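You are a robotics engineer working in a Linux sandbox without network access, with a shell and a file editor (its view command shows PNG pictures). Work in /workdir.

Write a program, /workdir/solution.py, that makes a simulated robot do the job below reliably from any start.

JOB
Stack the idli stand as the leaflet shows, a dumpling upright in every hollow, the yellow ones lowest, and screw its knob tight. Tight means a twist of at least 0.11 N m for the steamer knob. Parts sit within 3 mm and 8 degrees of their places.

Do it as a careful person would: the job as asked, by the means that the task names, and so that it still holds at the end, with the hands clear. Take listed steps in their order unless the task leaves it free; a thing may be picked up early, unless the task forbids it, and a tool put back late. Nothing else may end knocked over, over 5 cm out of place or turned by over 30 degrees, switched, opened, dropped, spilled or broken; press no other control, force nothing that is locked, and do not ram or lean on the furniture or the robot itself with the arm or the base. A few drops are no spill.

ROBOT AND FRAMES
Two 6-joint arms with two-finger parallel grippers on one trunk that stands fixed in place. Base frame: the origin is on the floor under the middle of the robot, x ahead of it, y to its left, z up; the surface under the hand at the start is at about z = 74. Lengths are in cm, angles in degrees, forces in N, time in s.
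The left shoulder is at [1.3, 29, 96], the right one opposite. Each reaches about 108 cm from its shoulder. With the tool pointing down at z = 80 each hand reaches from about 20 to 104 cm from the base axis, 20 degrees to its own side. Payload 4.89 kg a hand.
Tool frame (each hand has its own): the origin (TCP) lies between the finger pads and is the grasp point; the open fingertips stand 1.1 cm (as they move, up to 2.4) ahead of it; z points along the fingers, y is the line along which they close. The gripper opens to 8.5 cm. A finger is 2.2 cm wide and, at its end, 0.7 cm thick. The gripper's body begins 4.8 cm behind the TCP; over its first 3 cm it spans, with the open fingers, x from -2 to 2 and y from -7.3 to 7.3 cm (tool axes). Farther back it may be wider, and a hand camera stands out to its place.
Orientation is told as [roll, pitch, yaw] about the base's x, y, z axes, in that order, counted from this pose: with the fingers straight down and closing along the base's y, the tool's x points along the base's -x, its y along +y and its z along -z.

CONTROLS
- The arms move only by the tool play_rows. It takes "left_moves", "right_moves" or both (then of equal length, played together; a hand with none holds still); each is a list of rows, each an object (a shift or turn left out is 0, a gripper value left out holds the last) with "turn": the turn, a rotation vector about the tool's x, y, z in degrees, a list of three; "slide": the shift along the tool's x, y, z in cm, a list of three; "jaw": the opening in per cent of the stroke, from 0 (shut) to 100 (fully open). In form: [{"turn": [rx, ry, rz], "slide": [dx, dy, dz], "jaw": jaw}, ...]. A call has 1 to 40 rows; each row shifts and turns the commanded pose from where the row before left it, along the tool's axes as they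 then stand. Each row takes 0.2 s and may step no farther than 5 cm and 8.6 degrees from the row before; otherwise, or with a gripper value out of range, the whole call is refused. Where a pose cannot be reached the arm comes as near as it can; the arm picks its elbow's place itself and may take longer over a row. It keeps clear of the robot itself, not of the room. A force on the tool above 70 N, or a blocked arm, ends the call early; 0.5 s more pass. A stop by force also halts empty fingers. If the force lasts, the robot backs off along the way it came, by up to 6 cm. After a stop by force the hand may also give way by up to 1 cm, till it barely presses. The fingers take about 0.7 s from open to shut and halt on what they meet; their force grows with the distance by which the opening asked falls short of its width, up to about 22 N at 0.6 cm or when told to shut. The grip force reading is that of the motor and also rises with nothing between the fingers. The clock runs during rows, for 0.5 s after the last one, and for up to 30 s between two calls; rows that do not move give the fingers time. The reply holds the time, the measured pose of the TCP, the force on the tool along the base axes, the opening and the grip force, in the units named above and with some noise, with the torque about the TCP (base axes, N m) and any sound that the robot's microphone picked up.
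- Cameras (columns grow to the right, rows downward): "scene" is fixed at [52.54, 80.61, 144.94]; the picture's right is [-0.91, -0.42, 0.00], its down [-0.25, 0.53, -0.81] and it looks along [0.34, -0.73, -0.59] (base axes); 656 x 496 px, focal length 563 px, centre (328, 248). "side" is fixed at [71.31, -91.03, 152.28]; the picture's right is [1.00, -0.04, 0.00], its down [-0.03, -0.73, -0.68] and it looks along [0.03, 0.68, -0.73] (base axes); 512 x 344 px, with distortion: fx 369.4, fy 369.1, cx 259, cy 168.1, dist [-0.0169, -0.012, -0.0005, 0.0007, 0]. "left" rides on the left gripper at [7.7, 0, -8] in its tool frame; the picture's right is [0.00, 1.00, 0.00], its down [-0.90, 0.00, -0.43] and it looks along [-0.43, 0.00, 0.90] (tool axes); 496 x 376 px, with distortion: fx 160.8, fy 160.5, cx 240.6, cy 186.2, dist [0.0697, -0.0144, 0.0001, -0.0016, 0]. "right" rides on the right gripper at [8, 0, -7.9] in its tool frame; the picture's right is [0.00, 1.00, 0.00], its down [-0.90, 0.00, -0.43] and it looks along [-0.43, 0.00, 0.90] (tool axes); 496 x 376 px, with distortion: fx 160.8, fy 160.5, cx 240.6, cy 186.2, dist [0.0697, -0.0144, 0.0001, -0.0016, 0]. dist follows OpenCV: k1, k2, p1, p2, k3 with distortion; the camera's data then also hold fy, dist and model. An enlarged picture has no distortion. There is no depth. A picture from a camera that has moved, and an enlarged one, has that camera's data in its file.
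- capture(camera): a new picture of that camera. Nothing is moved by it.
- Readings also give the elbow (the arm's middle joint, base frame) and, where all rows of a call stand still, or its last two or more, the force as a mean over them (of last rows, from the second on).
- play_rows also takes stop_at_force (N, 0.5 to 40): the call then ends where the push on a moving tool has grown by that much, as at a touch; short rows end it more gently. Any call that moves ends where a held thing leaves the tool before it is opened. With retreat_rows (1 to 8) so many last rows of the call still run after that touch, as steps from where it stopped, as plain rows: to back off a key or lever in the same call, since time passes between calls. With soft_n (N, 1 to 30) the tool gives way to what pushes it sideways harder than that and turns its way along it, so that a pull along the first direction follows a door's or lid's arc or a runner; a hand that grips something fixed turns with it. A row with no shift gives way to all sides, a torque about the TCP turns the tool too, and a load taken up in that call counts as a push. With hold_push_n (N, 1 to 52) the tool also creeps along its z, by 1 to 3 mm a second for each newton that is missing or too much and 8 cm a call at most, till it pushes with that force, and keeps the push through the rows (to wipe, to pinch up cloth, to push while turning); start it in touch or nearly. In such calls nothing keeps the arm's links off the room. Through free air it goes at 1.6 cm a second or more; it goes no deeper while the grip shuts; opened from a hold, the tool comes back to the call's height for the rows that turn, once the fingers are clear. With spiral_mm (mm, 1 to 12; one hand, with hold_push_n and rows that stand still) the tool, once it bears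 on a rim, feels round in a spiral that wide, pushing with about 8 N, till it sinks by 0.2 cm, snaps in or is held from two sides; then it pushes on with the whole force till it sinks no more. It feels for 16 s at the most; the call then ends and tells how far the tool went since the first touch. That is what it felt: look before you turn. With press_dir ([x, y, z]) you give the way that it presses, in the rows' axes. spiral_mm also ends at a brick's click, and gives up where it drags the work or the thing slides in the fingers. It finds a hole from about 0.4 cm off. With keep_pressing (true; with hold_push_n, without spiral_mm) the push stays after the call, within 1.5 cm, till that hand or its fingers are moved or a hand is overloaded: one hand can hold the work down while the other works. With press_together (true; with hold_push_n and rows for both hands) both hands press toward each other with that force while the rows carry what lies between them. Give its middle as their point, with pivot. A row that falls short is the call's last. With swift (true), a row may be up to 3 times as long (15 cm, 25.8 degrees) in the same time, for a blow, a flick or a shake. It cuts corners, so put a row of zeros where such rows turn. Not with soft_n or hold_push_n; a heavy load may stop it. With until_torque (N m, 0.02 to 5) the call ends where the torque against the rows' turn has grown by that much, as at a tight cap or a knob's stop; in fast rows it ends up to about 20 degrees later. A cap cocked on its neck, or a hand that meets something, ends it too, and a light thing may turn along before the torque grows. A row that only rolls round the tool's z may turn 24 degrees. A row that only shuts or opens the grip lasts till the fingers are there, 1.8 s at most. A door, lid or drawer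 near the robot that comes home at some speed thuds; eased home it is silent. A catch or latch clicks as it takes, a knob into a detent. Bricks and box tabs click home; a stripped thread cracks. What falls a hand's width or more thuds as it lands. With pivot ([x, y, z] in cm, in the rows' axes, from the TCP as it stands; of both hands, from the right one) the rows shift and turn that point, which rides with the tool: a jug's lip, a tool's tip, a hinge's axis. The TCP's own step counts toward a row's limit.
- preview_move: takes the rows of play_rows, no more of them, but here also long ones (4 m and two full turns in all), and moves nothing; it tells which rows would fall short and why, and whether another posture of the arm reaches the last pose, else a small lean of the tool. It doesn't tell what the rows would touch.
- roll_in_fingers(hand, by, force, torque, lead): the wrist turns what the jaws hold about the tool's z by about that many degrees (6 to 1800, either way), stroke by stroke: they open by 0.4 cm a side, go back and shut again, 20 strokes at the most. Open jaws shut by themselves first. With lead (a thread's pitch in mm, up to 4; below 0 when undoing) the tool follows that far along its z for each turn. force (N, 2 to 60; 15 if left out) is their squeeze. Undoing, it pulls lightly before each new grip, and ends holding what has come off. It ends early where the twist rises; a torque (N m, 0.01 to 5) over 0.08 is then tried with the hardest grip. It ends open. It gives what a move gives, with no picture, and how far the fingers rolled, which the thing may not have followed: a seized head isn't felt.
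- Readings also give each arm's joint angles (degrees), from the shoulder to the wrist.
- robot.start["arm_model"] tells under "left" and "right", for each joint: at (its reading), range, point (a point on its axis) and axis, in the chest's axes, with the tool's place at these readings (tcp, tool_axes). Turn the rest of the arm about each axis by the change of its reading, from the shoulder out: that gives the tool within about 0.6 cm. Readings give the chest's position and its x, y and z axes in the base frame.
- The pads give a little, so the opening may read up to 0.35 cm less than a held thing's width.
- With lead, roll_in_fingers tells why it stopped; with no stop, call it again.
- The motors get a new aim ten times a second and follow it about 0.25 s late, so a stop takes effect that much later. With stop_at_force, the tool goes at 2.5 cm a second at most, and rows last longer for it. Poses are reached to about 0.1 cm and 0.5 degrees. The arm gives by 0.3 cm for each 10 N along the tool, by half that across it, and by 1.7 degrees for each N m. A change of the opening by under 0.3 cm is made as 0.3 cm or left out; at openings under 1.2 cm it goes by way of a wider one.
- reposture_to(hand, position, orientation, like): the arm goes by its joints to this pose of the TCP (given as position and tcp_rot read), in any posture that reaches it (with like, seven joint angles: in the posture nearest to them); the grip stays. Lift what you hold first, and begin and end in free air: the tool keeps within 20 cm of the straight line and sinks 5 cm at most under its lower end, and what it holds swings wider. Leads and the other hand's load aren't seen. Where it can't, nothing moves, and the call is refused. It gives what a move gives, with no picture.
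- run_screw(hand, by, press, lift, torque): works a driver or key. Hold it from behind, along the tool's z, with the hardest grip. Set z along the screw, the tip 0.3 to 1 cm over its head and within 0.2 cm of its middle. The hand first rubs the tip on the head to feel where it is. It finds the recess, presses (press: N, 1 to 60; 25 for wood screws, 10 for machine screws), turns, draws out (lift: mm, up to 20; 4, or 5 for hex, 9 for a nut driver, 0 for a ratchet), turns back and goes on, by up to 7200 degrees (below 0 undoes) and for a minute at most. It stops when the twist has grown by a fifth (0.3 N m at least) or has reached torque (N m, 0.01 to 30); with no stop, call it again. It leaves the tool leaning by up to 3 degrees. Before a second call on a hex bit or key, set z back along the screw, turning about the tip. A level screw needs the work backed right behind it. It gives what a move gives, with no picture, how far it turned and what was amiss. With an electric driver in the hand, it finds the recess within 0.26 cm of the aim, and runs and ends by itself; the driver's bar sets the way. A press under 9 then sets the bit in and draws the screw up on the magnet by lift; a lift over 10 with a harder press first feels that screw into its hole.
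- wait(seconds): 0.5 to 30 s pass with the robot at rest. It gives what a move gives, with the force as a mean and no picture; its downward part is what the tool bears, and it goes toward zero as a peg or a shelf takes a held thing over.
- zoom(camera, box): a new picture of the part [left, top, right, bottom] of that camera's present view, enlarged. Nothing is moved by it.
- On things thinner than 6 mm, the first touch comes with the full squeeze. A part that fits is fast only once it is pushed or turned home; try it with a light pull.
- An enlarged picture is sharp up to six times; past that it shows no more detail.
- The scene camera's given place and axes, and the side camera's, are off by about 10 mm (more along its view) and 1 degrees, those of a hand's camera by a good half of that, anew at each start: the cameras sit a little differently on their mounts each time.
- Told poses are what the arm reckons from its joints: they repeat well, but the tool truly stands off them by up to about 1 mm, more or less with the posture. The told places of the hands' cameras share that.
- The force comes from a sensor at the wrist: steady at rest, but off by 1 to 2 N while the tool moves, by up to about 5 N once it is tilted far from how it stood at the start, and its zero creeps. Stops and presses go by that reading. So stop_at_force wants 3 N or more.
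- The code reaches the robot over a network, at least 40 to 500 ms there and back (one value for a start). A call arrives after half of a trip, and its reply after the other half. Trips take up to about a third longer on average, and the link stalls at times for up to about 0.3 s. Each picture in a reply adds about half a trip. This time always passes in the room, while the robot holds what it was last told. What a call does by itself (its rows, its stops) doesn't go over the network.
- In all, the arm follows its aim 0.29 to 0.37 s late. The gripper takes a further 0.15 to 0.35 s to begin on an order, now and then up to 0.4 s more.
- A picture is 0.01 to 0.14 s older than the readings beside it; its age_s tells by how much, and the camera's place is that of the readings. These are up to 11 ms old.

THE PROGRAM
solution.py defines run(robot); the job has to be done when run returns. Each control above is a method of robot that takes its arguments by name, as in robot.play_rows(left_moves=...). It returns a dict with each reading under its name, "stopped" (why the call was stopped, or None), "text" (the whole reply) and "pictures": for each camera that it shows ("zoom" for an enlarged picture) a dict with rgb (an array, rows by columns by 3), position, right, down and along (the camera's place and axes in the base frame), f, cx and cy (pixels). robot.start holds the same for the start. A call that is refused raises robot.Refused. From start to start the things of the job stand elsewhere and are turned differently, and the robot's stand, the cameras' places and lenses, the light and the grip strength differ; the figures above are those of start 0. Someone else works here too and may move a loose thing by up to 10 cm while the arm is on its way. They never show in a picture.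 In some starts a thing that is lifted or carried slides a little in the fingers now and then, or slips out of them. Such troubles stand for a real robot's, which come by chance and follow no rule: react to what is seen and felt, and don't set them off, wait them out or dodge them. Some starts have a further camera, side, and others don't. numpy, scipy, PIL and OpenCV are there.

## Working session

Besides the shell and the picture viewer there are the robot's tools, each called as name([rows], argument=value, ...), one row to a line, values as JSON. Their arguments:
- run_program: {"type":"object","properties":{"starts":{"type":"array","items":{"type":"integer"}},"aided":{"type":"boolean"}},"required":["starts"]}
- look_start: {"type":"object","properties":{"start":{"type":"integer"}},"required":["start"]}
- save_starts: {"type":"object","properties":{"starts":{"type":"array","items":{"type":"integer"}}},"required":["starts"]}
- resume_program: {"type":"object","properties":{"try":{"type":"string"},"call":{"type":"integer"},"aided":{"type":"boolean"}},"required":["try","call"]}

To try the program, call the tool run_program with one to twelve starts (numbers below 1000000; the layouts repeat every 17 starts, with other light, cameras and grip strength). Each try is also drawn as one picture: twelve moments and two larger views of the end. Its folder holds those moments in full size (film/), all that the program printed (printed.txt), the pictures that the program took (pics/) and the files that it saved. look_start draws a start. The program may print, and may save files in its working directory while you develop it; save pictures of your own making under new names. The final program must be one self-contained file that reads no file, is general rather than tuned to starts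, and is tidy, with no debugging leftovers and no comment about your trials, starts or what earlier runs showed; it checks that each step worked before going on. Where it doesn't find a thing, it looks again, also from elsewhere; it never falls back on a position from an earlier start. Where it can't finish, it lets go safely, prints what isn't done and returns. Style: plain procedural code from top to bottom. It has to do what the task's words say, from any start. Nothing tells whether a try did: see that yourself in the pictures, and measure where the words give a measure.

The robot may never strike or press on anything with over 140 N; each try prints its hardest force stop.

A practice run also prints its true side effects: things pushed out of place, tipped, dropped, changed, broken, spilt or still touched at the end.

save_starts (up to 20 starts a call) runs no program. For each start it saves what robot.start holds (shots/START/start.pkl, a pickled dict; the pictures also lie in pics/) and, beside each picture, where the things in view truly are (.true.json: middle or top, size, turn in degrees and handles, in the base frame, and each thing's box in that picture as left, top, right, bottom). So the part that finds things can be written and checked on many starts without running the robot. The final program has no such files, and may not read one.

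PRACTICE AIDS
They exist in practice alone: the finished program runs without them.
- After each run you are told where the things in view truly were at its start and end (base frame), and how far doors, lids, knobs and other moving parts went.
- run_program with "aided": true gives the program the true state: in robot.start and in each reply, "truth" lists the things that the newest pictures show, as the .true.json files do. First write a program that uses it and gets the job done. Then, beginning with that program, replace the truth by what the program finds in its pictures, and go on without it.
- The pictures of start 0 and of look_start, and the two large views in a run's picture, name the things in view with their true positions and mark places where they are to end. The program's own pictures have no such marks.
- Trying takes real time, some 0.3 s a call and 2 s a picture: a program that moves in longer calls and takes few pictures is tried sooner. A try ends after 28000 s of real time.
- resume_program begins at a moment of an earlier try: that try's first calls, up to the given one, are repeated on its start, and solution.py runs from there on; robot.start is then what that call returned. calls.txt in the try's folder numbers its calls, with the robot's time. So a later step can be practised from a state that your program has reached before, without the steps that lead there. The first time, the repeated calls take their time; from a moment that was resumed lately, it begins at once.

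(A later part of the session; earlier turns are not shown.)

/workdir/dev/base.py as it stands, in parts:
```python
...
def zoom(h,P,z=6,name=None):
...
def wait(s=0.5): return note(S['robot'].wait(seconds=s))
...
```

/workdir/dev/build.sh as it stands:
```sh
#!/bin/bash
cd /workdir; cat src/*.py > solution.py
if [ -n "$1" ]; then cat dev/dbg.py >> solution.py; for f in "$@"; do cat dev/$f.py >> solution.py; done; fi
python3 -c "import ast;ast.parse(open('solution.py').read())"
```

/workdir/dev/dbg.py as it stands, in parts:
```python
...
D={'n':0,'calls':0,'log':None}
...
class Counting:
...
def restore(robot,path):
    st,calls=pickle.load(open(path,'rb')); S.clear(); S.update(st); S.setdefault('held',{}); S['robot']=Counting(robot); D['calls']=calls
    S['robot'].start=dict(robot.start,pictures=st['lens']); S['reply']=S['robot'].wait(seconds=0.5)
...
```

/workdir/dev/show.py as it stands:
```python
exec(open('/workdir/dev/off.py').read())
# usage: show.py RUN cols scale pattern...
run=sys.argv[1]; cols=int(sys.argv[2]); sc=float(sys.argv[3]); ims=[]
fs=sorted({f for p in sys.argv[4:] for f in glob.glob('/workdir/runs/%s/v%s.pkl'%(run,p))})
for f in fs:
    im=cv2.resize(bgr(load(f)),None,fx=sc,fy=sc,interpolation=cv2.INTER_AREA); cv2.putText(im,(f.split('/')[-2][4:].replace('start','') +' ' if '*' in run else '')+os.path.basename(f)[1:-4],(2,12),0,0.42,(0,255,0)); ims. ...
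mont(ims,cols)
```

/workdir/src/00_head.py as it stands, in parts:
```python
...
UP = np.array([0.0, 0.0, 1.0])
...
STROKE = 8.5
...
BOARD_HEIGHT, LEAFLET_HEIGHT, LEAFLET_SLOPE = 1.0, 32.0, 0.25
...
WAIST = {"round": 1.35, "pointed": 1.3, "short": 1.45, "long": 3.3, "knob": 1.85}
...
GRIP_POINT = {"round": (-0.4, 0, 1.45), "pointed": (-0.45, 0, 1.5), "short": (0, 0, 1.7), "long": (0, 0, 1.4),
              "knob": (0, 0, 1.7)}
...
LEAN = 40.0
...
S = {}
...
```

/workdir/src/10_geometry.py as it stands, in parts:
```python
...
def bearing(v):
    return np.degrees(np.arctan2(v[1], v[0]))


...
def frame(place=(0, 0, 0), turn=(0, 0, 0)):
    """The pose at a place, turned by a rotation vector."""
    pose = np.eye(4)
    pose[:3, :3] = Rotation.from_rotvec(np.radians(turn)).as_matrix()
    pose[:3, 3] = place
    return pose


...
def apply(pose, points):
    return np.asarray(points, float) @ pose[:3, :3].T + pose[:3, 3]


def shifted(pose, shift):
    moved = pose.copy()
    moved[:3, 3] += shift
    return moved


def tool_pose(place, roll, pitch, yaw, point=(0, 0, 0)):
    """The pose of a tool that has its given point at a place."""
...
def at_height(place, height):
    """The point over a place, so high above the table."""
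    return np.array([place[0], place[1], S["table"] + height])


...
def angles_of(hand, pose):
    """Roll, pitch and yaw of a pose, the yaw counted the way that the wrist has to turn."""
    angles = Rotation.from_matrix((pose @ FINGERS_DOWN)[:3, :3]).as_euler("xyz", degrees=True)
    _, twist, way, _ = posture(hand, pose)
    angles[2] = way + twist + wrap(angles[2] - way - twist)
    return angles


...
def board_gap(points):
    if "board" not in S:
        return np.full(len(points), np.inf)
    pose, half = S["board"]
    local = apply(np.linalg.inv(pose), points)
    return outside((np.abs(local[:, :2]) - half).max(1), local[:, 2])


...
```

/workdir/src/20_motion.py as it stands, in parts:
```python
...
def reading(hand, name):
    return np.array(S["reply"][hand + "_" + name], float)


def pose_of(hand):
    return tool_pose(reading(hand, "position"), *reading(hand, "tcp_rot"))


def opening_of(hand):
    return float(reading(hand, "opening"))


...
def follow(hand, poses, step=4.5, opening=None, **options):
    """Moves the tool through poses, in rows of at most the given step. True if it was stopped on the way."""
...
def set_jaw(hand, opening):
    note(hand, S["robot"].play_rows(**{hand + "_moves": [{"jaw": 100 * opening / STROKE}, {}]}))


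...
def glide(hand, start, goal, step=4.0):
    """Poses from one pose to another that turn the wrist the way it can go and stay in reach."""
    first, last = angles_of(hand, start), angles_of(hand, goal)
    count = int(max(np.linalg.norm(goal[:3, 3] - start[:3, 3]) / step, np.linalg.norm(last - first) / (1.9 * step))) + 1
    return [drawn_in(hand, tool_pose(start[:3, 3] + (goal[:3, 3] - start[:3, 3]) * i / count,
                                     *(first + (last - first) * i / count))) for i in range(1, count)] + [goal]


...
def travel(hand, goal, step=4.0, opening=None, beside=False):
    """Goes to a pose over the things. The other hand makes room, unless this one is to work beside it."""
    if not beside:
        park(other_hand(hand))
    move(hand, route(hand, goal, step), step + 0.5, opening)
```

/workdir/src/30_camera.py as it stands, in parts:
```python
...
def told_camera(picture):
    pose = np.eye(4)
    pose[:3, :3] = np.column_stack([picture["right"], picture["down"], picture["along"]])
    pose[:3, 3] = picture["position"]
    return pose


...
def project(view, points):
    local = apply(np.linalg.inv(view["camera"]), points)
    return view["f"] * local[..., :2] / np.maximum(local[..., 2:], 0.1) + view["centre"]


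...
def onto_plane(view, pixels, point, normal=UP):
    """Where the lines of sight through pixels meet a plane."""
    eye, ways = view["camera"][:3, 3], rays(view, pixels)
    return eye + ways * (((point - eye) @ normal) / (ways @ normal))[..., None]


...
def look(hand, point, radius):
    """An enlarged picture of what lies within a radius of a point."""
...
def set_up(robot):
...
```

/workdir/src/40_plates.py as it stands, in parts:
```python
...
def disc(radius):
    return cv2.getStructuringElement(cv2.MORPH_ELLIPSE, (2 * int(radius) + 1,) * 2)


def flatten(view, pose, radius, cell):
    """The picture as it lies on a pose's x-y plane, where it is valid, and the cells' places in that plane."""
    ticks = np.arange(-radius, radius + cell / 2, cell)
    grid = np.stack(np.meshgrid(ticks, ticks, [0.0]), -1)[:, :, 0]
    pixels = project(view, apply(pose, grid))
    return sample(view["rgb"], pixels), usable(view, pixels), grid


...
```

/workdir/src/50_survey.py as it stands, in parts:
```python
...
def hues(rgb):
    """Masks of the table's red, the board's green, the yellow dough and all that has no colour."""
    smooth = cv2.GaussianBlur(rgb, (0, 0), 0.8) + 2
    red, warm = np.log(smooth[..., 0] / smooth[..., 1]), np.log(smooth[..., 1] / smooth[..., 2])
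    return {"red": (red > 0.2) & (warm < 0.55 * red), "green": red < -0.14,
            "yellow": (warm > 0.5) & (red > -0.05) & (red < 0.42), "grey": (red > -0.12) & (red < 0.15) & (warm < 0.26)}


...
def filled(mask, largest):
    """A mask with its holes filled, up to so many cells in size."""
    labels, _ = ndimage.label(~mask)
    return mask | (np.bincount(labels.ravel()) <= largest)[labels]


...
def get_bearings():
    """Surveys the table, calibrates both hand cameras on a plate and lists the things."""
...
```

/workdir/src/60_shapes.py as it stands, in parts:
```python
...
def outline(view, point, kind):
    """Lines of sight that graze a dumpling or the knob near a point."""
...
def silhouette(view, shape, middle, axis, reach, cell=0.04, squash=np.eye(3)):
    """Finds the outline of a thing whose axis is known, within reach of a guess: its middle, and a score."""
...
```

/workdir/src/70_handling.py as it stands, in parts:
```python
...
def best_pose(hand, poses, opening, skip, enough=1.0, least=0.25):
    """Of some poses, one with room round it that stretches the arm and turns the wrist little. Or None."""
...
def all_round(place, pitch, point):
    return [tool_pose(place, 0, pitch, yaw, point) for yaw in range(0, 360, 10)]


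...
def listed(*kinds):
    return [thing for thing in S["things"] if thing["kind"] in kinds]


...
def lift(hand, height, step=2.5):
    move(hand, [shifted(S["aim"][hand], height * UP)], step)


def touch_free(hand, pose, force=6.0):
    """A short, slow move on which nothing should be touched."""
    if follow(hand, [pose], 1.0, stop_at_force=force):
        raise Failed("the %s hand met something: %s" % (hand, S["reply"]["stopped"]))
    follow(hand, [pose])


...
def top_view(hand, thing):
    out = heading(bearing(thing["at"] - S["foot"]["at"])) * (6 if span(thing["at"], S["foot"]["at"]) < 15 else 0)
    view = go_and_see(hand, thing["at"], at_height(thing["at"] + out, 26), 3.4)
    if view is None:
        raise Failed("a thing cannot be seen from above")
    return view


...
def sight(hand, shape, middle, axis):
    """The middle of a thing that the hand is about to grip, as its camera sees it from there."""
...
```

```bash
cd /workdir; python3 dev/show.py 022_start34 4 0.6 040* 041* 042* 044* 052* 054* 055* 056* 058* 062* 066* 074*; sed -n '/^111 /,$p' runs/022_start34/log.txt | grep -v stock | cut -c1-200 | head -50
```

```text
111 c340 t650 fit round 0.040 99.85 [64.25 -3.04 75.02] -0.74 [(0.044, 79)]
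112 c342 t658 sight round [-0.12 -0.03 -0.04] 0.38
113 c344 t660 REPLY play_rows stopped in row 3 (right hand): the force on the tool changed by as muc [] [(5.33, 0.0, [2.2, -1.6, 1.7]), (8.52, 0.1, [0.0, 1.0, -0.2])]
114 c344 t662 FAILED dumpling 1 0 the right hand met something: stopped in row 3 (right hand): the force on the tool changed by as much as was asked; the commanded pose now lies on the row's line, as 
119 c376 t718 fit round 0.023 6.90 [ 65.65 -43.9   76.26] 0.83 [(0.026, 173)]
120 c378 t725 sight round [-0.04 -0.07  0.  ] 0.94
121 c382 t731 squeeze 3.40 3.44 0.4
122 c383 t731 REPLY play_rows stopped in row 2 (right hand): the held thing left the tool; the comma [] [(3.17, 0.4, [1.7, -1.4, 1.7]), (8.52, 0.0, [-0.7, 0.9, 0.0])]
123 c383 t732 squeeze 3.09 3.17 0.4
124 c384 t734 squeeze 2.78 2.81 3.5
125 c386 t735 held dumpling [ 65.6  -43.96  78.74] [ 0.02 -0.11  0.01] 0.55 2.81 3.2
126 c386 t735 carry [ 6  6  6  6  6  6  6  6  6  6  6  6  7  8  9  9 12 14 15 17 17 20 20 19 10]
127 c388 t744 top plate 0.71 [ 0.1  -0.15  0.02] 0.26 0.40
128 c389 t744 held dumpling [90.28 -3.47 82.31] [ 0.09 -0.03  0.07] 0.54 2.81 3.6
129 c396 t753 top plate 0.42 [0.1  0.21 0.47] -8.96 4.50
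130 c397 t753 set [91.   -4.16 77.49] [-0.96  0.19 -0.05] 0.44
131 c397 t753 CHECKPOINT dumpling_1_0
135 c405 t772 fit round 0.017 0.34 [ 72.75 -57.69  75.29] -0.03 [(0.027, 50)]
136 c407 t778 sight round [-0.11  0.01  0.  ] 0.95
137 c411 t784 squeeze 3.40 3.44 0.5
138 c412 t784 REPLY play_rows stopped in row 2 (right hand): the held thing left the tool; the comma [] [(3.12, 0.1, [0.5, -0.7, 2.2]), (8.52, 0.0, [-1.0, 0.8, -0.3])]
139 c412 t786 squeeze 3.09 3.12 0.1
140 c413 t787 squeeze 2.78 2.76 2.3
141 c415 t789 held dumpling [ 72.52 -57.79  77.81] [ 0.02 -0.15  0.02] 0.55 2.76 2.0
142 c415 t789 carry [5 5 5 5 5 5 5 5 5 5 5 5 5 5 5 5 5 5 5 5 5 5 7 7 9 9 9 9 9 8 8 8 8]
143 c417 t797 top plate 0.65 [-0.63 -0.44  0.04] 0.53 0.45
144 c418 t797 held dumpling [ 82.51 -10.15  82.28] [0.08 0.03 0.06] 0.47 2.76 2.8
145 c425 t807 top plate 0.80 [ 0.03  0.06 -0.02] 0.42 0.14
146 c426 t807 set [ 82.54 -11.3   77.61] [-0.06 -0.07 -0.  ] 0.77
150 c432 t819 CHECKPOINT dumpling_1_2
154 c440 t831 fit round 0.036 94.02 [ 82.   -19.23  75.43] -0.31 [(0.036, 96)]
155 c440 t831 FAILED dumpling 1 1 there is no room to grip a round
160 c472 t889 fit round 0.041 100.09 [64.24 -3.02 74.98] -0.78 [(0.043, 71)]
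161 c474 t897 sight round [-0.11 -0.02 -0.04] 0.38
162 c476 t898 REPLY play_rows stopped in row 3 (right hand): the force on the tool changed by as muc [] [(5.33, 0.0, [2.6, -1.8, 1.9]), (8.52, 0.0, [-0.7, 1.1, -0.4])]
163 c476 t900 FAILED dumpling 1 1 the right hand met something: stopped in row 3 (right hand): the force on the tool changed by as much as was asked; the commanded pose now lies on the row's line, as 
168 c508 t956 FAILED dumpling 1 1 a dumpling is not where it was seen
173 c540 t1015 fit round 0.041 100.11 [64.24 -3.02 74.99] -0.77 [(0.043, 77)]
174 c542 t1023 sight round [-0.11 -0.03 -0.02] 0.38
175 c544 t1024 REPLY play_rows stopped in row 3 (right hand): the force on the tool changed by as muc [] [(5.33, 0.0, [1.0, -2.1, 2.0]), (8.52, 0.1, [-0.8, 0.8, -0.7])]
176 c544 t1026 FAILED dumpling 1 1 the right hand met something: stopped in row 3 (right hand): the force on the tool changed by as much as was asked; the commanded pose now lies on the row's line, as
181 c576 t1082 fit round 0.036 94.87 [ 81.97 -19.21  75.42] -0.32 [(0.036, 95)]
182 c576 t1082 FAILED dumpling 1 1 there is no room to grip a round
187 c608 t1141 fit round 0.042 99.17 [64.24 -3.   75.29] -0.47 [(0.045, 26)]
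188 c610 t1148 sight round [-0.16  0.05 -0.27] 0.38
189 c612 t1150 REPLY play_rows stopped in row 3 (right hand): the force on the tool changed by as muc [] [(5.33, 0.1, [2.2, -0.7, 0.8]), (8.52, 0.0, [-0.5, 0.3, -0.6])]
190 c612 t1152 FAILED dumpling 1 1 the right hand met something: stopped in row 3 (right hand): the force on the tool changed by as much as was asked; the commanded pose now lies on the row's line, as
```

View /tmp/v0.png

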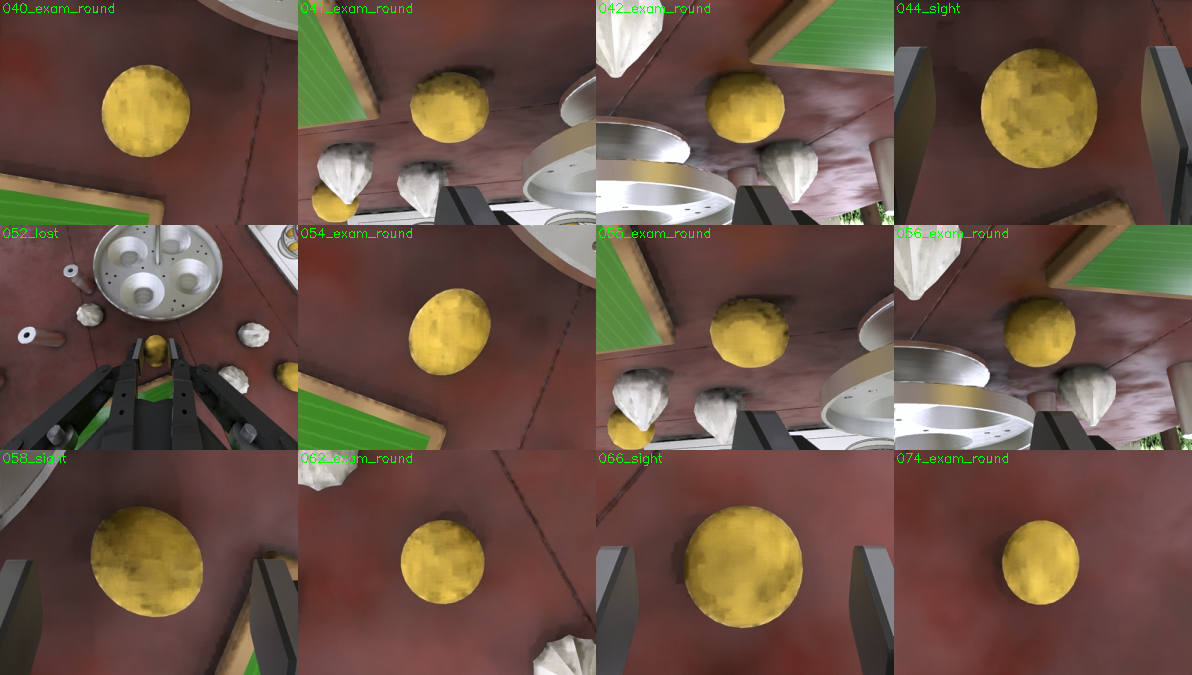

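```bash
cd /workdir; sed -n 131,136p runs/022_start34/calls.txt; cat > dev/g1.py <<'E'
def width(hand):
    mid=apply(pose_of(hand),GRIP_POINT['round']); v=look(hand,mid,3.0); pl=frame(mid,bearing(pose_of(hand)[:3,1])*UP)
    rgb,valid,grid=flatten(v,pl,2.3,0.02); m=filled(hues(rgb)['yellow'],3000); m=cv2.morphologyEx(m.astype(np.uint8),cv2.MORPH_OPEN,disc(25))>0
    g=grid[m]; return np.ptp(g[:,0]),np.ptp(g[:,1])
def seq(hand,ops):
    out=''
    for o in ops:
        set_jaw(hand,o); out+=' %.2f>%.2f/%.1f%s'%(o,opening_of(hand),reading(hand,'grasp_force'),'L' if S['reply']['stopped'] else '')
    return out
def run(robot):
    restore(robot,'/workdir/runs/022_start34/state_plate_1.pkl'); hand='right'; S['aim'][hand]=pose_of(hand)
    print('w %.2f %.2f'%width(hand))
    for ops in [(4.1,3.8,3.49)]*3+[(4.0,3.7,3.39)]*3+[(3.9,3.6,3.29)]*3+[(3.8,3.5,3.19)]*3+[(3.7,3.4,3.09)]*3:
        out=seq(hand,ops); set_jaw(hand,5.3); print(out,'w %.2f %.2f'%width(hand))
E
dev/build.sh g1
```

```text
131 258.5 s zoom
132 259.7 s play_rows
133 261.5 s play_rows
134 262.6 s play_rows
135 264.6 s play_rows
136 266.3 s play_rows
```

resume_program(try="022_start34", call=134)

```text
start 34: the program ran to its end; ended at 360 s after 77 calls; force stops 0; side effects: steam dumpling02 broken; picture: runs/023_start34/film.png
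truly, at the start (base frame, cm): steamer foot middle [86.6, -7.2, 81.9], turned 18.0 degrees; short spacer middle [70.5, -18.5, 75.0], turned -94.0 degrees; steamer plate middle [72.0, 12.0, 75.2], turned -90.0 degrees; round dumpling middle [98.2, -28.6, 75.5], turned 39.0 degrees; round dumpling middle [72.6, -57.6, 75.5], turned 130.0 degrees; round dumpling middle [81.9, -19.3, 75.5], turned 109.0 degrees; round dumpling middle [65.6, -43.8, 76.5], turned -2.0 degrees; long spacer middle [68.5, -12.4, 76.2], turned -59.0 degrees; steamer plate middle [83.3, 35.9, 75.2], turned -42.0 degrees; pointed dumpling middle [63.9, -57.3, 75.8], turned -39.0 degrees; pointed dumpling middle [74.4, -10.6, 75.8], turned 70.0 degrees; pointed dumpling middle [89.9, -43.9, 75.8], turned 61.0 degrees; pointed dumpling middle [96.1, -21.8, 75.8], turned -81.0 degrees; long spacer middle [74.6, -5.1, 76.2], turned -52.0 degrees; steamer plate middle [92.0, 19.0, 75.2], turned -50.0 degrees; pointed dumpling middle [100.6, -35.7, 75.8], turned 7.0 degrees
truly, at the end (base frame, cm): steamer foot middle [86.6, -7.2, 81.9], turned 18.0 degrees; short spacer middle [86.6, -7.1, 76.2], turned -148.0 degrees; steamer plate middle [86.6, -7.2, 77.2], turned -90.0 degrees; round dumpling middle [98.2, -28.6, 75.5], turned 39.0 degrees; round dumpling middle [72.6, -57.6, 75.5], turned 130.0 degrees; round dumpling middle [82.0, -19.2, 75.5], turned 110.0 degrees; round dumpling middle [65.6, -43.8, 76.5], turned -2.0 degrees; long spacer middle [68.5, -12.4, 76.2], turned -59.0 degrees; steamer plate middle [83.3, 35.9, 75.2], turned -42.0 degrees; pointed dumpling middle [63.9, -57.3, 75.8], turned -39.0 degrees; pointed dumpling middle [74.4, -10.6, 75.8], turned 70.0 degrees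; pointed dumpling middle [89.9, -43.9, 75.8], turned 61.0 degrees; pointed dumpling middle [96.1, -21.8, 75.8], turned -81.0 degrees; long spacer middle [74.6, -5.1, 76.2], turned -52.0 degrees; steamer plate middle [92.0, 19.0, 75.2], turned -50.0 degrees; pointed dumpling middle [100.6, -35.7, 75.8], turned 7.0 degrees
w 3.48 3.58
 4.10>4.12/0.0 3.80>3.84/0.0 3.49>3.55/0.1 w 3.48 3.56
 4.10>4.12/0.1 3.80>3.84/0.0 3.49>3.55/0.7 w 3.48 3.58
 4.10>4.15/0.1 3.80>3.84/0.1 3.49>3.55/0.4 w 3.48 3.58
 4.00>4.08/0.1 3.70>3.67/0.0 3.39>3.40/1.0 w 3.48 3.58
 4.00>4.00/0.0 3.70>3.67/0.1 3.39>3.44/0.4 w 3.48 3.56
 4.00>4.00/0.0 3.70>3.72/0.0 3.39>3.31/2.3 w 3.48 3.58
 3.90>3.89/0.1 3.60>3.55/0.2 3.29>3.36/0.0L w 3.42 3.58
 3.90>3.89/0.1 3.60>3.55/0.0 3.29>3.31/0.8 w 3.40 3.58
 3.90>3.89/0.1 3.60>3.60/0.1 3.29>3.36/1.2 w 3.38 3.60
 3.80>3.79/0.0 3.50>3.52/0.1 3.19>3.19/2.7 w 3.38 3.56
 3.80>3.84/0.1 3.50>3.55/0.1 3.19>4.20/0.2L w 3.38 3.58
 3.80>3.79/0.0 3.50>3.52/0.1 3.19>3.24/0.2L w 3.26 3.58
 3.70>3.76/0.1 3.40>3.44/0.0 3.09>3.08/2.1 w 3.24 3.58
 3.70>3.76/0.1 3.40>3.44/0.1 3.09>3.08/1.4 w 3.26 3.56
 3.70>3.72/0.0 3.40>3.44/0.0 3.09>3.08/2.3 w 3.28 3.60
```

```bash
cd /workdir; cat > dev/g2.py <<'E'
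def spot(hand):
    cam=S['robot'].start['scene0']; mid=apply(pose_of(hand),GRIP_POINT['round']); l=apply(np.linalg.inv(told_camera(cam)),mid); p=l[:2]/l[2]*cam['f']+[cam['cx'],cam['cy']]
    if 'box' not in D: D['box']=[int(p[0]-55),int(p[1]-41),int(p[0]+55),int(p[1]+42)]
    z=S['robot'].zoom(camera='scene',box=D['box'])['pictures']['zoom']; m=hues(z['rgb'].astype(np.float32))['yellow']; lab,n=ndimage.label(m)
    cv2.imwrite('z.png',z['rgb'][:,:,::-1])
    if not n: return None
    k=np.bincount(lab.ravel())[1:].argmax()+1; return np.array(ndimage.center_of_mass(lab==k))*l[2]/z['f']
def run(robot):
    restore(robot,'/workdir/runs/022_start34/state_plate_1.pkl'); hand='right'; S['aim'][hand]=pose_of(hand); home=pose_of(hand)
    S['robot'].start['scene0']=robot.capture(camera='scene')['pictures']['scene']
    print('w %.2f %.2f'%width(hand))
    for a in [3.42,3.42,3.42,3.48,3.48,3.52,3.52,3.38,3.38,3.38]:
        out=seq(hand,(a+0.31,a))
        up=shifted(home,[0,0,9]); st=follow(hand,[up],1.5); p=spot(hand)
        far=tool_pose(up[:3,3]+[-10,-20,3],0,40,angles_of(hand,up)[2]+(60 if angles_of(hand,up)[2]<0 else -60))
        st2=follow(hand,glide(hand,up,far,2.0),2.3); st3=follow(hand,glide(hand,S['aim'][hand],up,2.0),2.3); q=spot(hand); out+=' end %.2f/%.1f'%(opening_of(hand),reading(hand,'grasp_force'))
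        follow(hand,[shifted(home,[0,0,1])],1.5); follow(hand,[shifted(home,[0,0,0.03])],0.5)
        set_jaw(hand,5.3); print(out,st,st2,st3,p,None if p is None or q is None else q-p,'w %.2f %.2f'%width(hand))
E
dev/build.sh g1 g2
```

```text
(no output)
```

resume_program(try="022_start34", call=134)

```text
start 34: the program ran to its end; ended at 458 s after 113 calls; force stops 0; side effects: none; picture: runs/024_start34/film.png
truly, at the start (base frame, cm): steamer foot middle [86.6, -7.2, 81.9], turned 18.0 degrees; short spacer middle [70.5, -18.5, 75.0], turned -94.0 degrees; steamer plate middle [72.0, 12.0, 75.2], turned -90.0 degrees; round dumpling middle [98.2, -28.6, 75.5], turned 39.0 degrees; round dumpling middle [72.6, -57.6, 75.5], turned 130.0 degrees; round dumpling middle [81.9, -19.3, 75.5], turned 109.0 degrees; round dumpling middle [65.6, -43.8, 76.5], turned -2.0 degrees; long spacer middle [68.5, -12.4, 76.2], turned -59.0 degrees; steamer plate middle [83.3, 35.9, 75.2], turned -42.0 degrees; pointed dumpling middle [63.9, -57.3, 75.8], turned -39.0 degrees; pointed dumpling middle [74.4, -10.6, 75.8], turned 70.0 degrees; pointed dumpling middle [89.9, -43.9, 75.8], turned 61.0 degrees; pointed dumpling middle [96.1, -21.8, 75.8], turned -81.0 degrees; long spacer middle [74.6, -5.1, 76.2], turned -52.0 degrees; steamer plate middle [92.0, 19.0, 75.2], turned -50.0 degrees; pointed dumpling middle [100.6, -35.7, 75.8], turned 7.0 degrees
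truly, at the end (base frame, cm): steamer foot middle [86.6, -7.2, 81.9], turned 18.0 degrees; steamer plate middle [86.6, -7.2, 77.2], turned -90.0 degrees; round dumpling middle [98.2, -28.6, 75.5], turned 39.0 degrees; round dumpling middle [72.6, -57.6, 75.5], turned 130.0 degrees; round dumpling middle [82.1, -18.9, 75.5], turned 113.0 degrees; round dumpling middle [65.6, -43.8, 76.5], turned -2.0 degrees; long spacer middle [68.5, -12.4, 76.2], turned -59.0 degrees; steamer plate middle [83.3, 35.9, 75.2], turned -42.0 degrees; pointed dumpling middle [63.9, -57.3, 75.8], turned -39.0 degrees; pointed dumpling middle [74.4, -10.6, 75.8], turned 70.0 degrees; pointed dumpling middle [89.9, -43.9, 75.8], turned 61.0 degrees; pointed dumpling middle [96.1, -21.8, 75.8], turned -81.0 degrees; long spacer middle [74.6, -5.1, 76.2], turned -52.0 degrees; steamer plate middle [92.0, 19.0, 75.2], turned -50.0 degrees; pointed dumpling middle [100.6, -35.7, 75.8], turned 7.0 degrees; pointed dumpling middle [84.1, -57.7, 75.8], turned -41.0 degrees
w 3.48 3.58
 3.73>3.72/0.0 3.42>3.48/0.5 end 3.44/0.4 False False False [9.29 9.78] [0.02 0.09] w 3.50 3.60
 3.73>3.76/0.0 3.42>3.48/0.1 end 3.48/0.0 False False False [8.92 9.8 ] [0.09 0.01] w 3.48 3.58
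 3.73>3.76/0.0 3.42>2.71/6.7 end 3.44/0.0 True False False [16.62  9.48] [-0.48  0.21] w 3.30 3.60
 3.79>3.84/0.1 3.48>3.44/0.0 end 3.44/0.0 False False False [16.14  9.66] [-0.01 -0.01] w 3.32 3.58
 3.79>3.84/0.1 3.48>3.44/0.0 end 3.44/0.1 False False False [16.12  9.62] [0.03 0.01] w 3.28 3.58
 3.83>3.84/0.0 3.52>3.55/0.2 end 3.55/0.1 False False False [16.13  9.64] [0.01 0.  ] w 3.30 3.60
 3.83>3.84/0.1 3.52>3.55/0.0 end 3.55/0.1 False False False [16.15  9.63] [-0.02  0.04] w 3.30 3.54
 3.69>3.76/0.1 3.38>3.36/0.0 end 3.36/0.0 False False False [16.24  9.77] [ 0.02 -0.03] w 3.30 3.56
 3.69>3.64/0.0 3.38>3.40/0.3 end 3.36/0.1 False False False [9.11 9.61] [0.03 0.12] w 3.30 3.56
 3.69>3.67/0.0 3.38>3.36/0.1 end 3.36/0.0 False False False [16.13  9.41] [ 0. -0.] w 3.28 3.54
```

```bash
cd /workdir; cat > dev/g3.py <<'E'
def series(hand,o,n=14):
    r=S['robot'].play_rows(**{hand+'_moves':[{'jaw':100*o/STROKE,'slide':[0.02*(-1)**D['calls'],0,0]}]}); t0=r['time_s']; out=[r]
    while out[-1]['time_s']-t0<1.2 and len(out)<n:
        r=S['robot'].preview_move(right_moves=[{}])
        if 'time_s' not in r: r=S['robot'].capture(camera='right')
        out.append(r)
    S['reply']=out[-1]
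    return '%.2f%s: '%(o,'L' if out[0]['stopped'] else '')+' '.join('%.2f/%.1f'%(r[hand+'_opening'],r[hand+'_grasp_force']) for r in out)+' dt %.2f'%(out[-1]['time_s']-t0)
def run(robot):
    restore(robot,'/workdir/runs/022_start34/state_plate_1.pkl'); hand='right'; S['aim'][hand]=pose_of(hand)
    r=robot.preview_move(right_moves=[{}]); print(list(r.keys())[:6])
    for a in [3.4,3.4,3.3,3.3,3.2,3.2,3.1,3.0]:
        set_jaw(hand,a+0.31); print(series(hand,a,9)); set_jaw(hand,5.3); print('   w %.2f %.2f'%width(hand))
E
dev/build.sh g1 g3
```

```text
(no output)
```

resume_program(try="022_start34", call=134)

```text
start 34: the program crashed; ended at 267 s after 6 calls; force stops 0; side effects: steam dumpling02 is still touched; picture: runs/025_start34/film.png
truly, at the start (base frame, cm): steamer foot middle [86.6, -7.2, 81.9], turned 18.0 degrees; short spacer middle [70.5, -18.5, 75.0], turned -94.0 degrees; steamer plate middle [72.0, 12.0, 75.2], turned -90.0 degrees; round dumpling middle [98.2, -28.6, 75.5], turned 39.0 degrees; round dumpling middle [72.6, -57.6, 75.5], turned 130.0 degrees; round dumpling middle [81.9, -19.3, 75.5], turned 109.0 degrees; round dumpling middle [65.6, -43.8, 76.5], turned -2.0 degrees; long spacer middle [68.5, -12.4, 76.2], turned -59.0 degrees; steamer plate middle [83.3, 35.9, 75.2], turned -42.0 degrees; pointed dumpling middle [63.9, -57.3, 75.8], turned -39.0 degrees; pointed dumpling middle [74.4, -10.6, 75.8], turned 70.0 degrees; pointed dumpling middle [89.9, -43.9, 75.8], turned 61.0 degrees; pointed dumpling middle [96.1, -21.8, 75.8], turned -81.0 degrees; long spacer middle [74.6, -5.1, 76.2], turned -52.0 degrees; steamer plate middle [92.0, 19.0, 75.2], turned -50.0 degrees; pointed dumpling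 middle [100.6, -35.7, 75.8], turned 7.0 degrees
truly, at the end (base frame, cm): steamer foot middle [86.6, -7.2, 81.9], turned 18.0 degrees; steamer plate middle [86.6, -7.2, 77.2], turned -90.0 degrees; round dumpling middle [98.2, -28.6, 75.5], turned 39.0 degrees; round dumpling middle [72.6, -57.6, 75.5], turned 130.0 degrees; round dumpling middle [81.9, -19.4, 75.5], turned 109.0 degrees; round dumpling middle [65.6, -43.8, 76.5], turned -2.0 degrees; long spacer middle [68.5, -12.4, 76.2], turned -59.0 degrees; steamer plate middle [83.3, 35.9, 75.2], turned -42.0 degrees; pointed dumpling middle [63.9, -57.3, 75.8], turned -39.0 degrees; pointed dumpling middle [74.4, -10.6, 75.8], turned 70.0 degrees; pointed dumpling middle [89.9, -43.9, 75.8], turned 61.0 degrees; pointed dumpling middle [96.1, -21.8, 75.8], turned -81.0 degrees; long spacer middle [74.6, -5.1, 76.2], turned -52.0 degrees; steamer plate middle [92.0, 19.0, 75.2], turned -50.0 degrees; pointed dumpling middle [100.6, -35.7, 75.8], turned 7.0 degrees; pointed dumpling middle [84.1, -57.7, 75.8], turned -41.0 degrees
['stopped', 'text', 'every row is in reach', 'pictures']
Traceback (most recent call last):
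  File "solution.py", line 1887, in run
    set_jaw(hand,a+0.31); print(series(hand,a,9)); set_jaw(hand,5.3); print('   w %.2f %.2f'%width(hand))
                                ~~~~~~^^^^^^^^^^
  File "solution.py", line 1877, in series
    while out[-1]['time_s']-t0<1.2 and len(out)<n:
          ~~~~~~~^^^^^^^^^^
KeyError: 'time_s'
```

```bash
cd /workdir; cat > dev/g3.py <<'E'
def series(hand,o,n=7):
    r=S['robot'].play_rows(**{hand+'_moves':[{'jaw':100*o/STROKE,'slide':[0.02*(-1)**D['calls'],0,0]}]}); t0=r['time_s']; S['reply']=r
    mid=apply(pose_of(hand),GRIP_POINT['round']); pl=frame(mid,bearing(pose_of(hand)[:3,1])*UP); ims=[]; ws=[]
    for i in range(n):
        v=look(hand,mid,3.0); rgb,valid,grid=flatten(v,pl,2.8,0.025); ims.append(np.clip(rgb[80:145],0,255).astype(np.uint8)[:,:,::-1])
        m=filled(hues(rgb)['yellow'],3000); m=cv2.morphologyEx(m.astype(np.uint8),cv2.MORPH_OPEN,disc(25))>0; ws.append(np.ptp(grid[m][:,0]))
    D.setdefault('ims',[]).append(np.vstack(ims)); cv2.imwrite('series.png',np.hstack(D['ims']))
    r2=S['robot'].wait(seconds=0.5); S['reply']=r2
    return '%.2f%s: '%(o,'L' if r['stopped'] else '')+' '.join('%.2f/%.1f'%(r[hand+'_opening'],r[hand+'_grasp_force']) for r in (r,r2))+' dt %.2f '%(r2['time_s']-t0-0.5)+str(np.array(ws))
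def run(robot):
    restore(robot,'/workdir/runs/022_start34/state_plate_1.pkl'); hand='right'; S['aim'][hand]=pose_of(hand)
    for a in [3.35,3.3,3.25,3.2,3.1,3.0]:
        set_jaw(hand,a+0.4); out=series(hand,a); set_jaw(hand,5.3); print(out,'   w %.2f %.2f'%width(hand))
E
dev/build.sh g1 g3
```

```text
(no output)
```

resume_program(try="022_start34", call=134)

```text
start 34: the program ran to its end; ended at 312 s after 73 calls; force stops 0; side effects: steam dumpling02 broken; picture: runs/026_start34/film.png
truly, at the start (base frame, cm): steamer foot middle [86.6, -7.2, 81.9], turned 18.0 degrees; short spacer middle [70.5, -18.5, 75.0], turned -94.0 degrees; steamer plate middle [72.0, 12.0, 75.2], turned -90.0 degrees; round dumpling middle [98.2, -28.6, 75.5], turned 39.0 degrees; round dumpling middle [72.6, -57.6, 75.5], turned 130.0 degrees; round dumpling middle [81.9, -19.3, 75.5], turned 109.0 degrees; round dumpling middle [65.6, -43.8, 76.5], turned -2.0 degrees; long spacer middle [68.5, -12.4, 76.2], turned -59.0 degrees; steamer plate middle [83.3, 35.9, 75.2], turned -42.0 degrees; pointed dumpling middle [63.9, -57.3, 75.8], turned -39.0 degrees; pointed dumpling middle [74.4, -10.6, 75.8], turned 70.0 degrees; pointed dumpling middle [89.9, -43.9, 75.8], turned 61.0 degrees; pointed dumpling middle [96.1, -21.8, 75.8], turned -81.0 degrees; long spacer middle [74.6, -5.1, 76.2], turned -52.0 degrees; steamer plate middle [92.0, 19.0, 75.2], turned -50.0 degrees; pointed dumpling middle [100.6, -35.7, 75.8], turned 7.0 degrees
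truly, at the end (base frame, cm): steamer foot middle [86.6, -7.2, 81.9], turned 18.0 degrees; steamer plate middle [86.6, -7.2, 77.2], turned -90.0 degrees; round dumpling middle [98.2, -28.6, 75.5], turned 39.0 degrees; round dumpling middle [72.6, -57.6, 75.5], turned 130.0 degrees; round dumpling middle [82.0, -19.3, 75.5], turned 109.0 degrees; round dumpling middle [65.6, -43.8, 76.5], turned -2.0 degrees; long spacer middle [68.5, -12.4, 76.2], turned -59.0 degrees; steamer plate middle [83.3, 35.9, 75.2], turned -42.0 degrees; pointed dumpling middle [63.9, -57.3, 75.8], turned -39.0 degrees; pointed dumpling middle [74.4, -10.6, 75.8], turned 70.0 degrees; pointed dumpling middle [89.9, -43.9, 75.8], turned 61.0 degrees; pointed dumpling middle [96.1, -21.8, 75.8], turned -81.0 degrees; long spacer middle [74.6, -5.1, 76.2], turned -52.0 degrees; steamer plate middle [92.0, 19.0, 75.2], turned -50.0 degrees; pointed dumpling middle [100.6, -35.7, 75.8], turned 7.0 degrees; pointed dumpling middle [84.1, -57.7, 75.8], turned -41.0 degrees
3.35: 3.40/1.2 3.40/0.9 dt 2.30 [3.8 3.8 3.8 3.8 3.8 3.8 3.8]    w 3.48 3.56
3.30: 3.31/1.8 3.31/0.8 dt 2.30 [3.77 3.77 3.77 3.75 3.75 3.77 3.77]    w 3.50 3.58
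3.25: 3.29/1.1 3.29/1.4 dt 2.40 [3.7 3.7 3.7 3.7 3.7 3.7 3.7]    w 3.52 3.62
3.20: 3.19/2.4 3.19/2.1 dt 2.20 [3.57 3.57 3.55 3.55 3.55 3.57 3.55]    w 3.50 3.58
3.10L: 3.12/0.1 3.17/0.3 dt 2.30 [3.57 3.57 3.57 3.57 3.57 3.57 3.57]    w 3.22 3.60
3.00L: 3.00/1.1 3.00/0.6 dt 2.30 [3.42 3.42 3.42 3.4  3.4  3.42 3.4 ]    w 3.10 3.62
```

```bash
cd /workdir; cat > dev/g4.py <<'E'
def wid(hand,kind,mid):
    v=look(hand,mid,3.0); w=outline(v,mid,kind); e=v['camera'][:3,3]; p=e+w*((mid[2]-0.15-e[2])/w[:,2])[:,None]; y=pose_of(hand)[:3,1]; x=np.cross(y,UP)
    a,b=(p-mid)@y,(p-mid)@x
    f=least_squares(lambda q:np.hypot((a-q[0])/q[2],(b-q[1])/q[3])-1,[0,0,1.8,1.8],loss='soft_l1',f_scale=0.02).x
    return 2*f[2],2*f[3],f[0]
def run(robot):
    set_up(Counting(robot)); get_bearings(); log=open('g.txt','w')
    for thing in sorted(listed('round','pointed'),key=lambda t:t['at'][1]):
        kind=thing['kind']; hand='right'
        try:
            v=top_view(hand,thing); bases=[BOARD_HEIGHT if board_gap(thing['at'][None]*[1,1,0]+[0,0,S['table']+0.9])[0]<0 else 0]
            mid=at_height(thing['at'],bases[0]+WAIST[kind]); mid,sc=silhouette(v,kind,onto_plane(v,project(v,thing['at']),mid),UP,1.0); mid=onto_plane(v,project(v,mid),at_height(mid,bases[0]+WAIST[kind]))
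            pose=best_pose(hand,all_round(mid,LEAN,GRIP_POINT[kind]),6.0,thing)
            if pose is None or sc<0.6: continue
            travel(hand,shifted(pose,3.5*UP),opening=6.0); seen=sight(hand,kind,mid,UP); pose=shifted(pose,seen-mid); touch_free(hand,pose)
        except Failed as e: print(e); continue
        w0=wid(hand,kind,seen); W={'round':3.56,'pointed':3.46}[kind]; out='%s w %.2f %.2f c %.2f|'%(kind,*w0); w=w0
        for i in (0.05,0.09,0.13,0.17,0.21,0.25):
            out+=' [%.2f]'%(W-i)
            for k in range(4):
                set_jaw(hand,W-i+0.33); set_jaw(hand,W-i); out+=' %.2f/%.1f%s'%(opening_of(hand),reading(hand,'grasp_force'),'L' if S['reply']['stopped'] else '')
            set_jaw(hand,6.0); w=wid(hand,kind,seen); out+=' d%.2f'%(w0[0]-w[0])
            if w0[0]-w[0]>0.05: break
        log.write(out+'\n'); log.flush(); lift(hand,6)
E
dev/build.sh g4
```

```text
(no output)
```

run_program(starts=[34,17])

```text
start 34: the program ran to its end; ended at 508 s after 336 calls; force stops 0; side effects: none; picture: runs/027_start34/film.png
truly, at the start (base frame, cm): steamer foot middle [86.6, -7.2, 81.9], turned 18.0 degrees; short spacer middle [70.5, -18.5, 75.0], turned -94.0 degrees; steamer plate middle [72.0, 12.0, 75.2], turned -90.0 degrees; round dumpling middle [98.2, -28.6, 75.5], turned 39.0 degrees; round dumpling middle [72.6, -57.6, 75.5], turned 130.0 degrees; round dumpling middle [81.9, -19.3, 75.5], turned 109.0 degrees; round dumpling middle [65.6, -43.8, 76.5], turned -2.0 degrees; long spacer middle [68.5, -12.4, 76.2], turned -59.0 degrees; steamer plate middle [83.3, 35.9, 75.2], turned -42.0 degrees; pointed dumpling middle [63.9, -57.3, 75.8], turned -39.0 degrees; pointed dumpling middle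 [74.4, -10.6, 75.8], turned 70.0 degrees; pointed dumpling middle [89.9, -43.9, 75.8], turned 61.0 degrees; pointed dumpling middle [96.1, -21.8, 75.8], turned -81.0 degrees; long spacer middle [74.6, -5.1, 76.2], turned -52.0 degrees; steamer plate middle [92.0, 19.0, 75.2], turned -50.0 degrees; pointed dumpling middle [100.6, -35.7, 75.8], turned 7.0 degrees
truly, at the end (base frame, cm): steamer foot middle [86.6, -7.2, 81.9], turned 18.0 degrees; short spacer middle [70.5, -18.5, 75.0], turned -94.0 degrees; steamer plate middle [72.0, 12.0, 75.2], turned -90.0 degrees; round dumpling middle [98.2, -28.6, 75.5], turned 39.0 degrees; round dumpling middle [72.8, -57.5, 75.5], turned 128.0 degrees; round dumpling middle [82.0, -19.2, 75.5], turned 108.0 degrees; round dumpling middle [65.8, -43.8, 76.5], turned -3.0 degrees; long spacer middle [68.5, -12.4, 76.2], turned -59.0 degrees; steamer plate middle [83.3, 35.9, 75.2], turned -42.0 degrees; pointed dumpling middle [64.1, -57.3, 75.8], turned -39.0 degrees; pointed dumpling middle [74.4, -10.6, 75.8], turned 70.0 degrees; pointed dumpling middle [90.1, -43.8, 75.8], turned 61.0 degrees; pointed dumpling middle [96.1, -21.8, 75.8], turned -81.0 degrees; long spacer middle [74.6, -5.1, 76.2], turned -52.0 degrees; steamer plate middle [92.0, 19.0, 75.2], turned -50.0 degrees; pointed dumpling middle [100.7, -35.8, 75.8], turned 7.0 degrees

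start 17: the program ran to its end; ended at 1009 s after 636 calls; force stops 0; side effects: none; picture: runs/027_start17/film.png
truly, at the start (base frame, cm): steamer foot middle [86.6, -7.2, 81.9], turned 18.0 degrees; short spacer middle [70.5, -18.5, 75.0], turned -94.0 degrees; steamer plate middle [72.0, 12.0, 75.2], turned -90.0 degrees; round dumpling middle [98.2, -28.6, 75.5], turned 39.0 degrees; round dumpling middle [72.6, -57.6, 75.5], turned 130.0 degrees; round dumpling middle [81.9, -19.3, 75.5], turned 109.0 degrees; round dumpling middle [65.6, -43.8, 76.5], turned -2.0 degrees; long spacer middle [68.5, -12.4, 76.2], turned -59.0 degrees; steamer plate middle [83.3, 35.9, 75.2], turned -42.0 degrees; pointed dumpling middle [63.9, -57.3, 75.8], turned -39.0 degrees; pointed dumpling middle [74.4, -10.6, 75.8], turned 70.0 degrees; pointed dumpling middle [89.9, -43.9, 75.8], turned 61.0 degrees; pointed dumpling middle [96.1, -21.8, 75.8], turned -81.0 degrees; long spacer middle [74.6, -5.1, 76.2], turned -52.0 degrees; steamer plate middle [92.0, 19.0, 75.2], turned -50.0 degrees; pointed dumpling middle [100.6, -35.7, 75.8], turned 7.0 degrees
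truly, at the end (base frame, cm): steamer foot middle [86.6, -7.2, 81.9], turned 18.0 degrees; short spacer middle [70.5, -18.5, 75.0], turned -94.0 degrees; steamer plate middle [72.0, 12.0, 75.2], turned -90.0 degrees; round dumpling middle [98.2, -28.6, 75.5], turned 39.0 degrees; round dumpling middle [72.7, -57.6, 75.5], turned 130.0 degrees; round dumpling middle [82.0, -19.1, 75.5], turned 110.0 degrees; round dumpling middle [65.6, -43.6, 76.5], turned -3.0 degrees; long spacer middle [68.5, -12.4, 76.2], turned -59.0 degrees; steamer plate middle [83.3, 35.9, 75.2], turned -42.0 degrees; pointed dumpling middle [64.0, -56.8, 75.8], turned -39.0 degrees; pointed dumpling middle [74.4, -10.6, 75.8], turned 70.0 degrees; pointed dumpling middle [89.9, -43.8, 75.8], turned 61.0 degrees; pointed dumpling middle [96.1, -21.8, 75.8], turned -81.0 degrees; long spacer middle [74.6, -5.1, 76.2], turned -52.0 degrees; steamer plate middle [92.0, 19.0, 75.2], turned -50.0 degrees; pointed dumpling middle [100.9, -35.5, 75.8], turned 8.0 degrees
```

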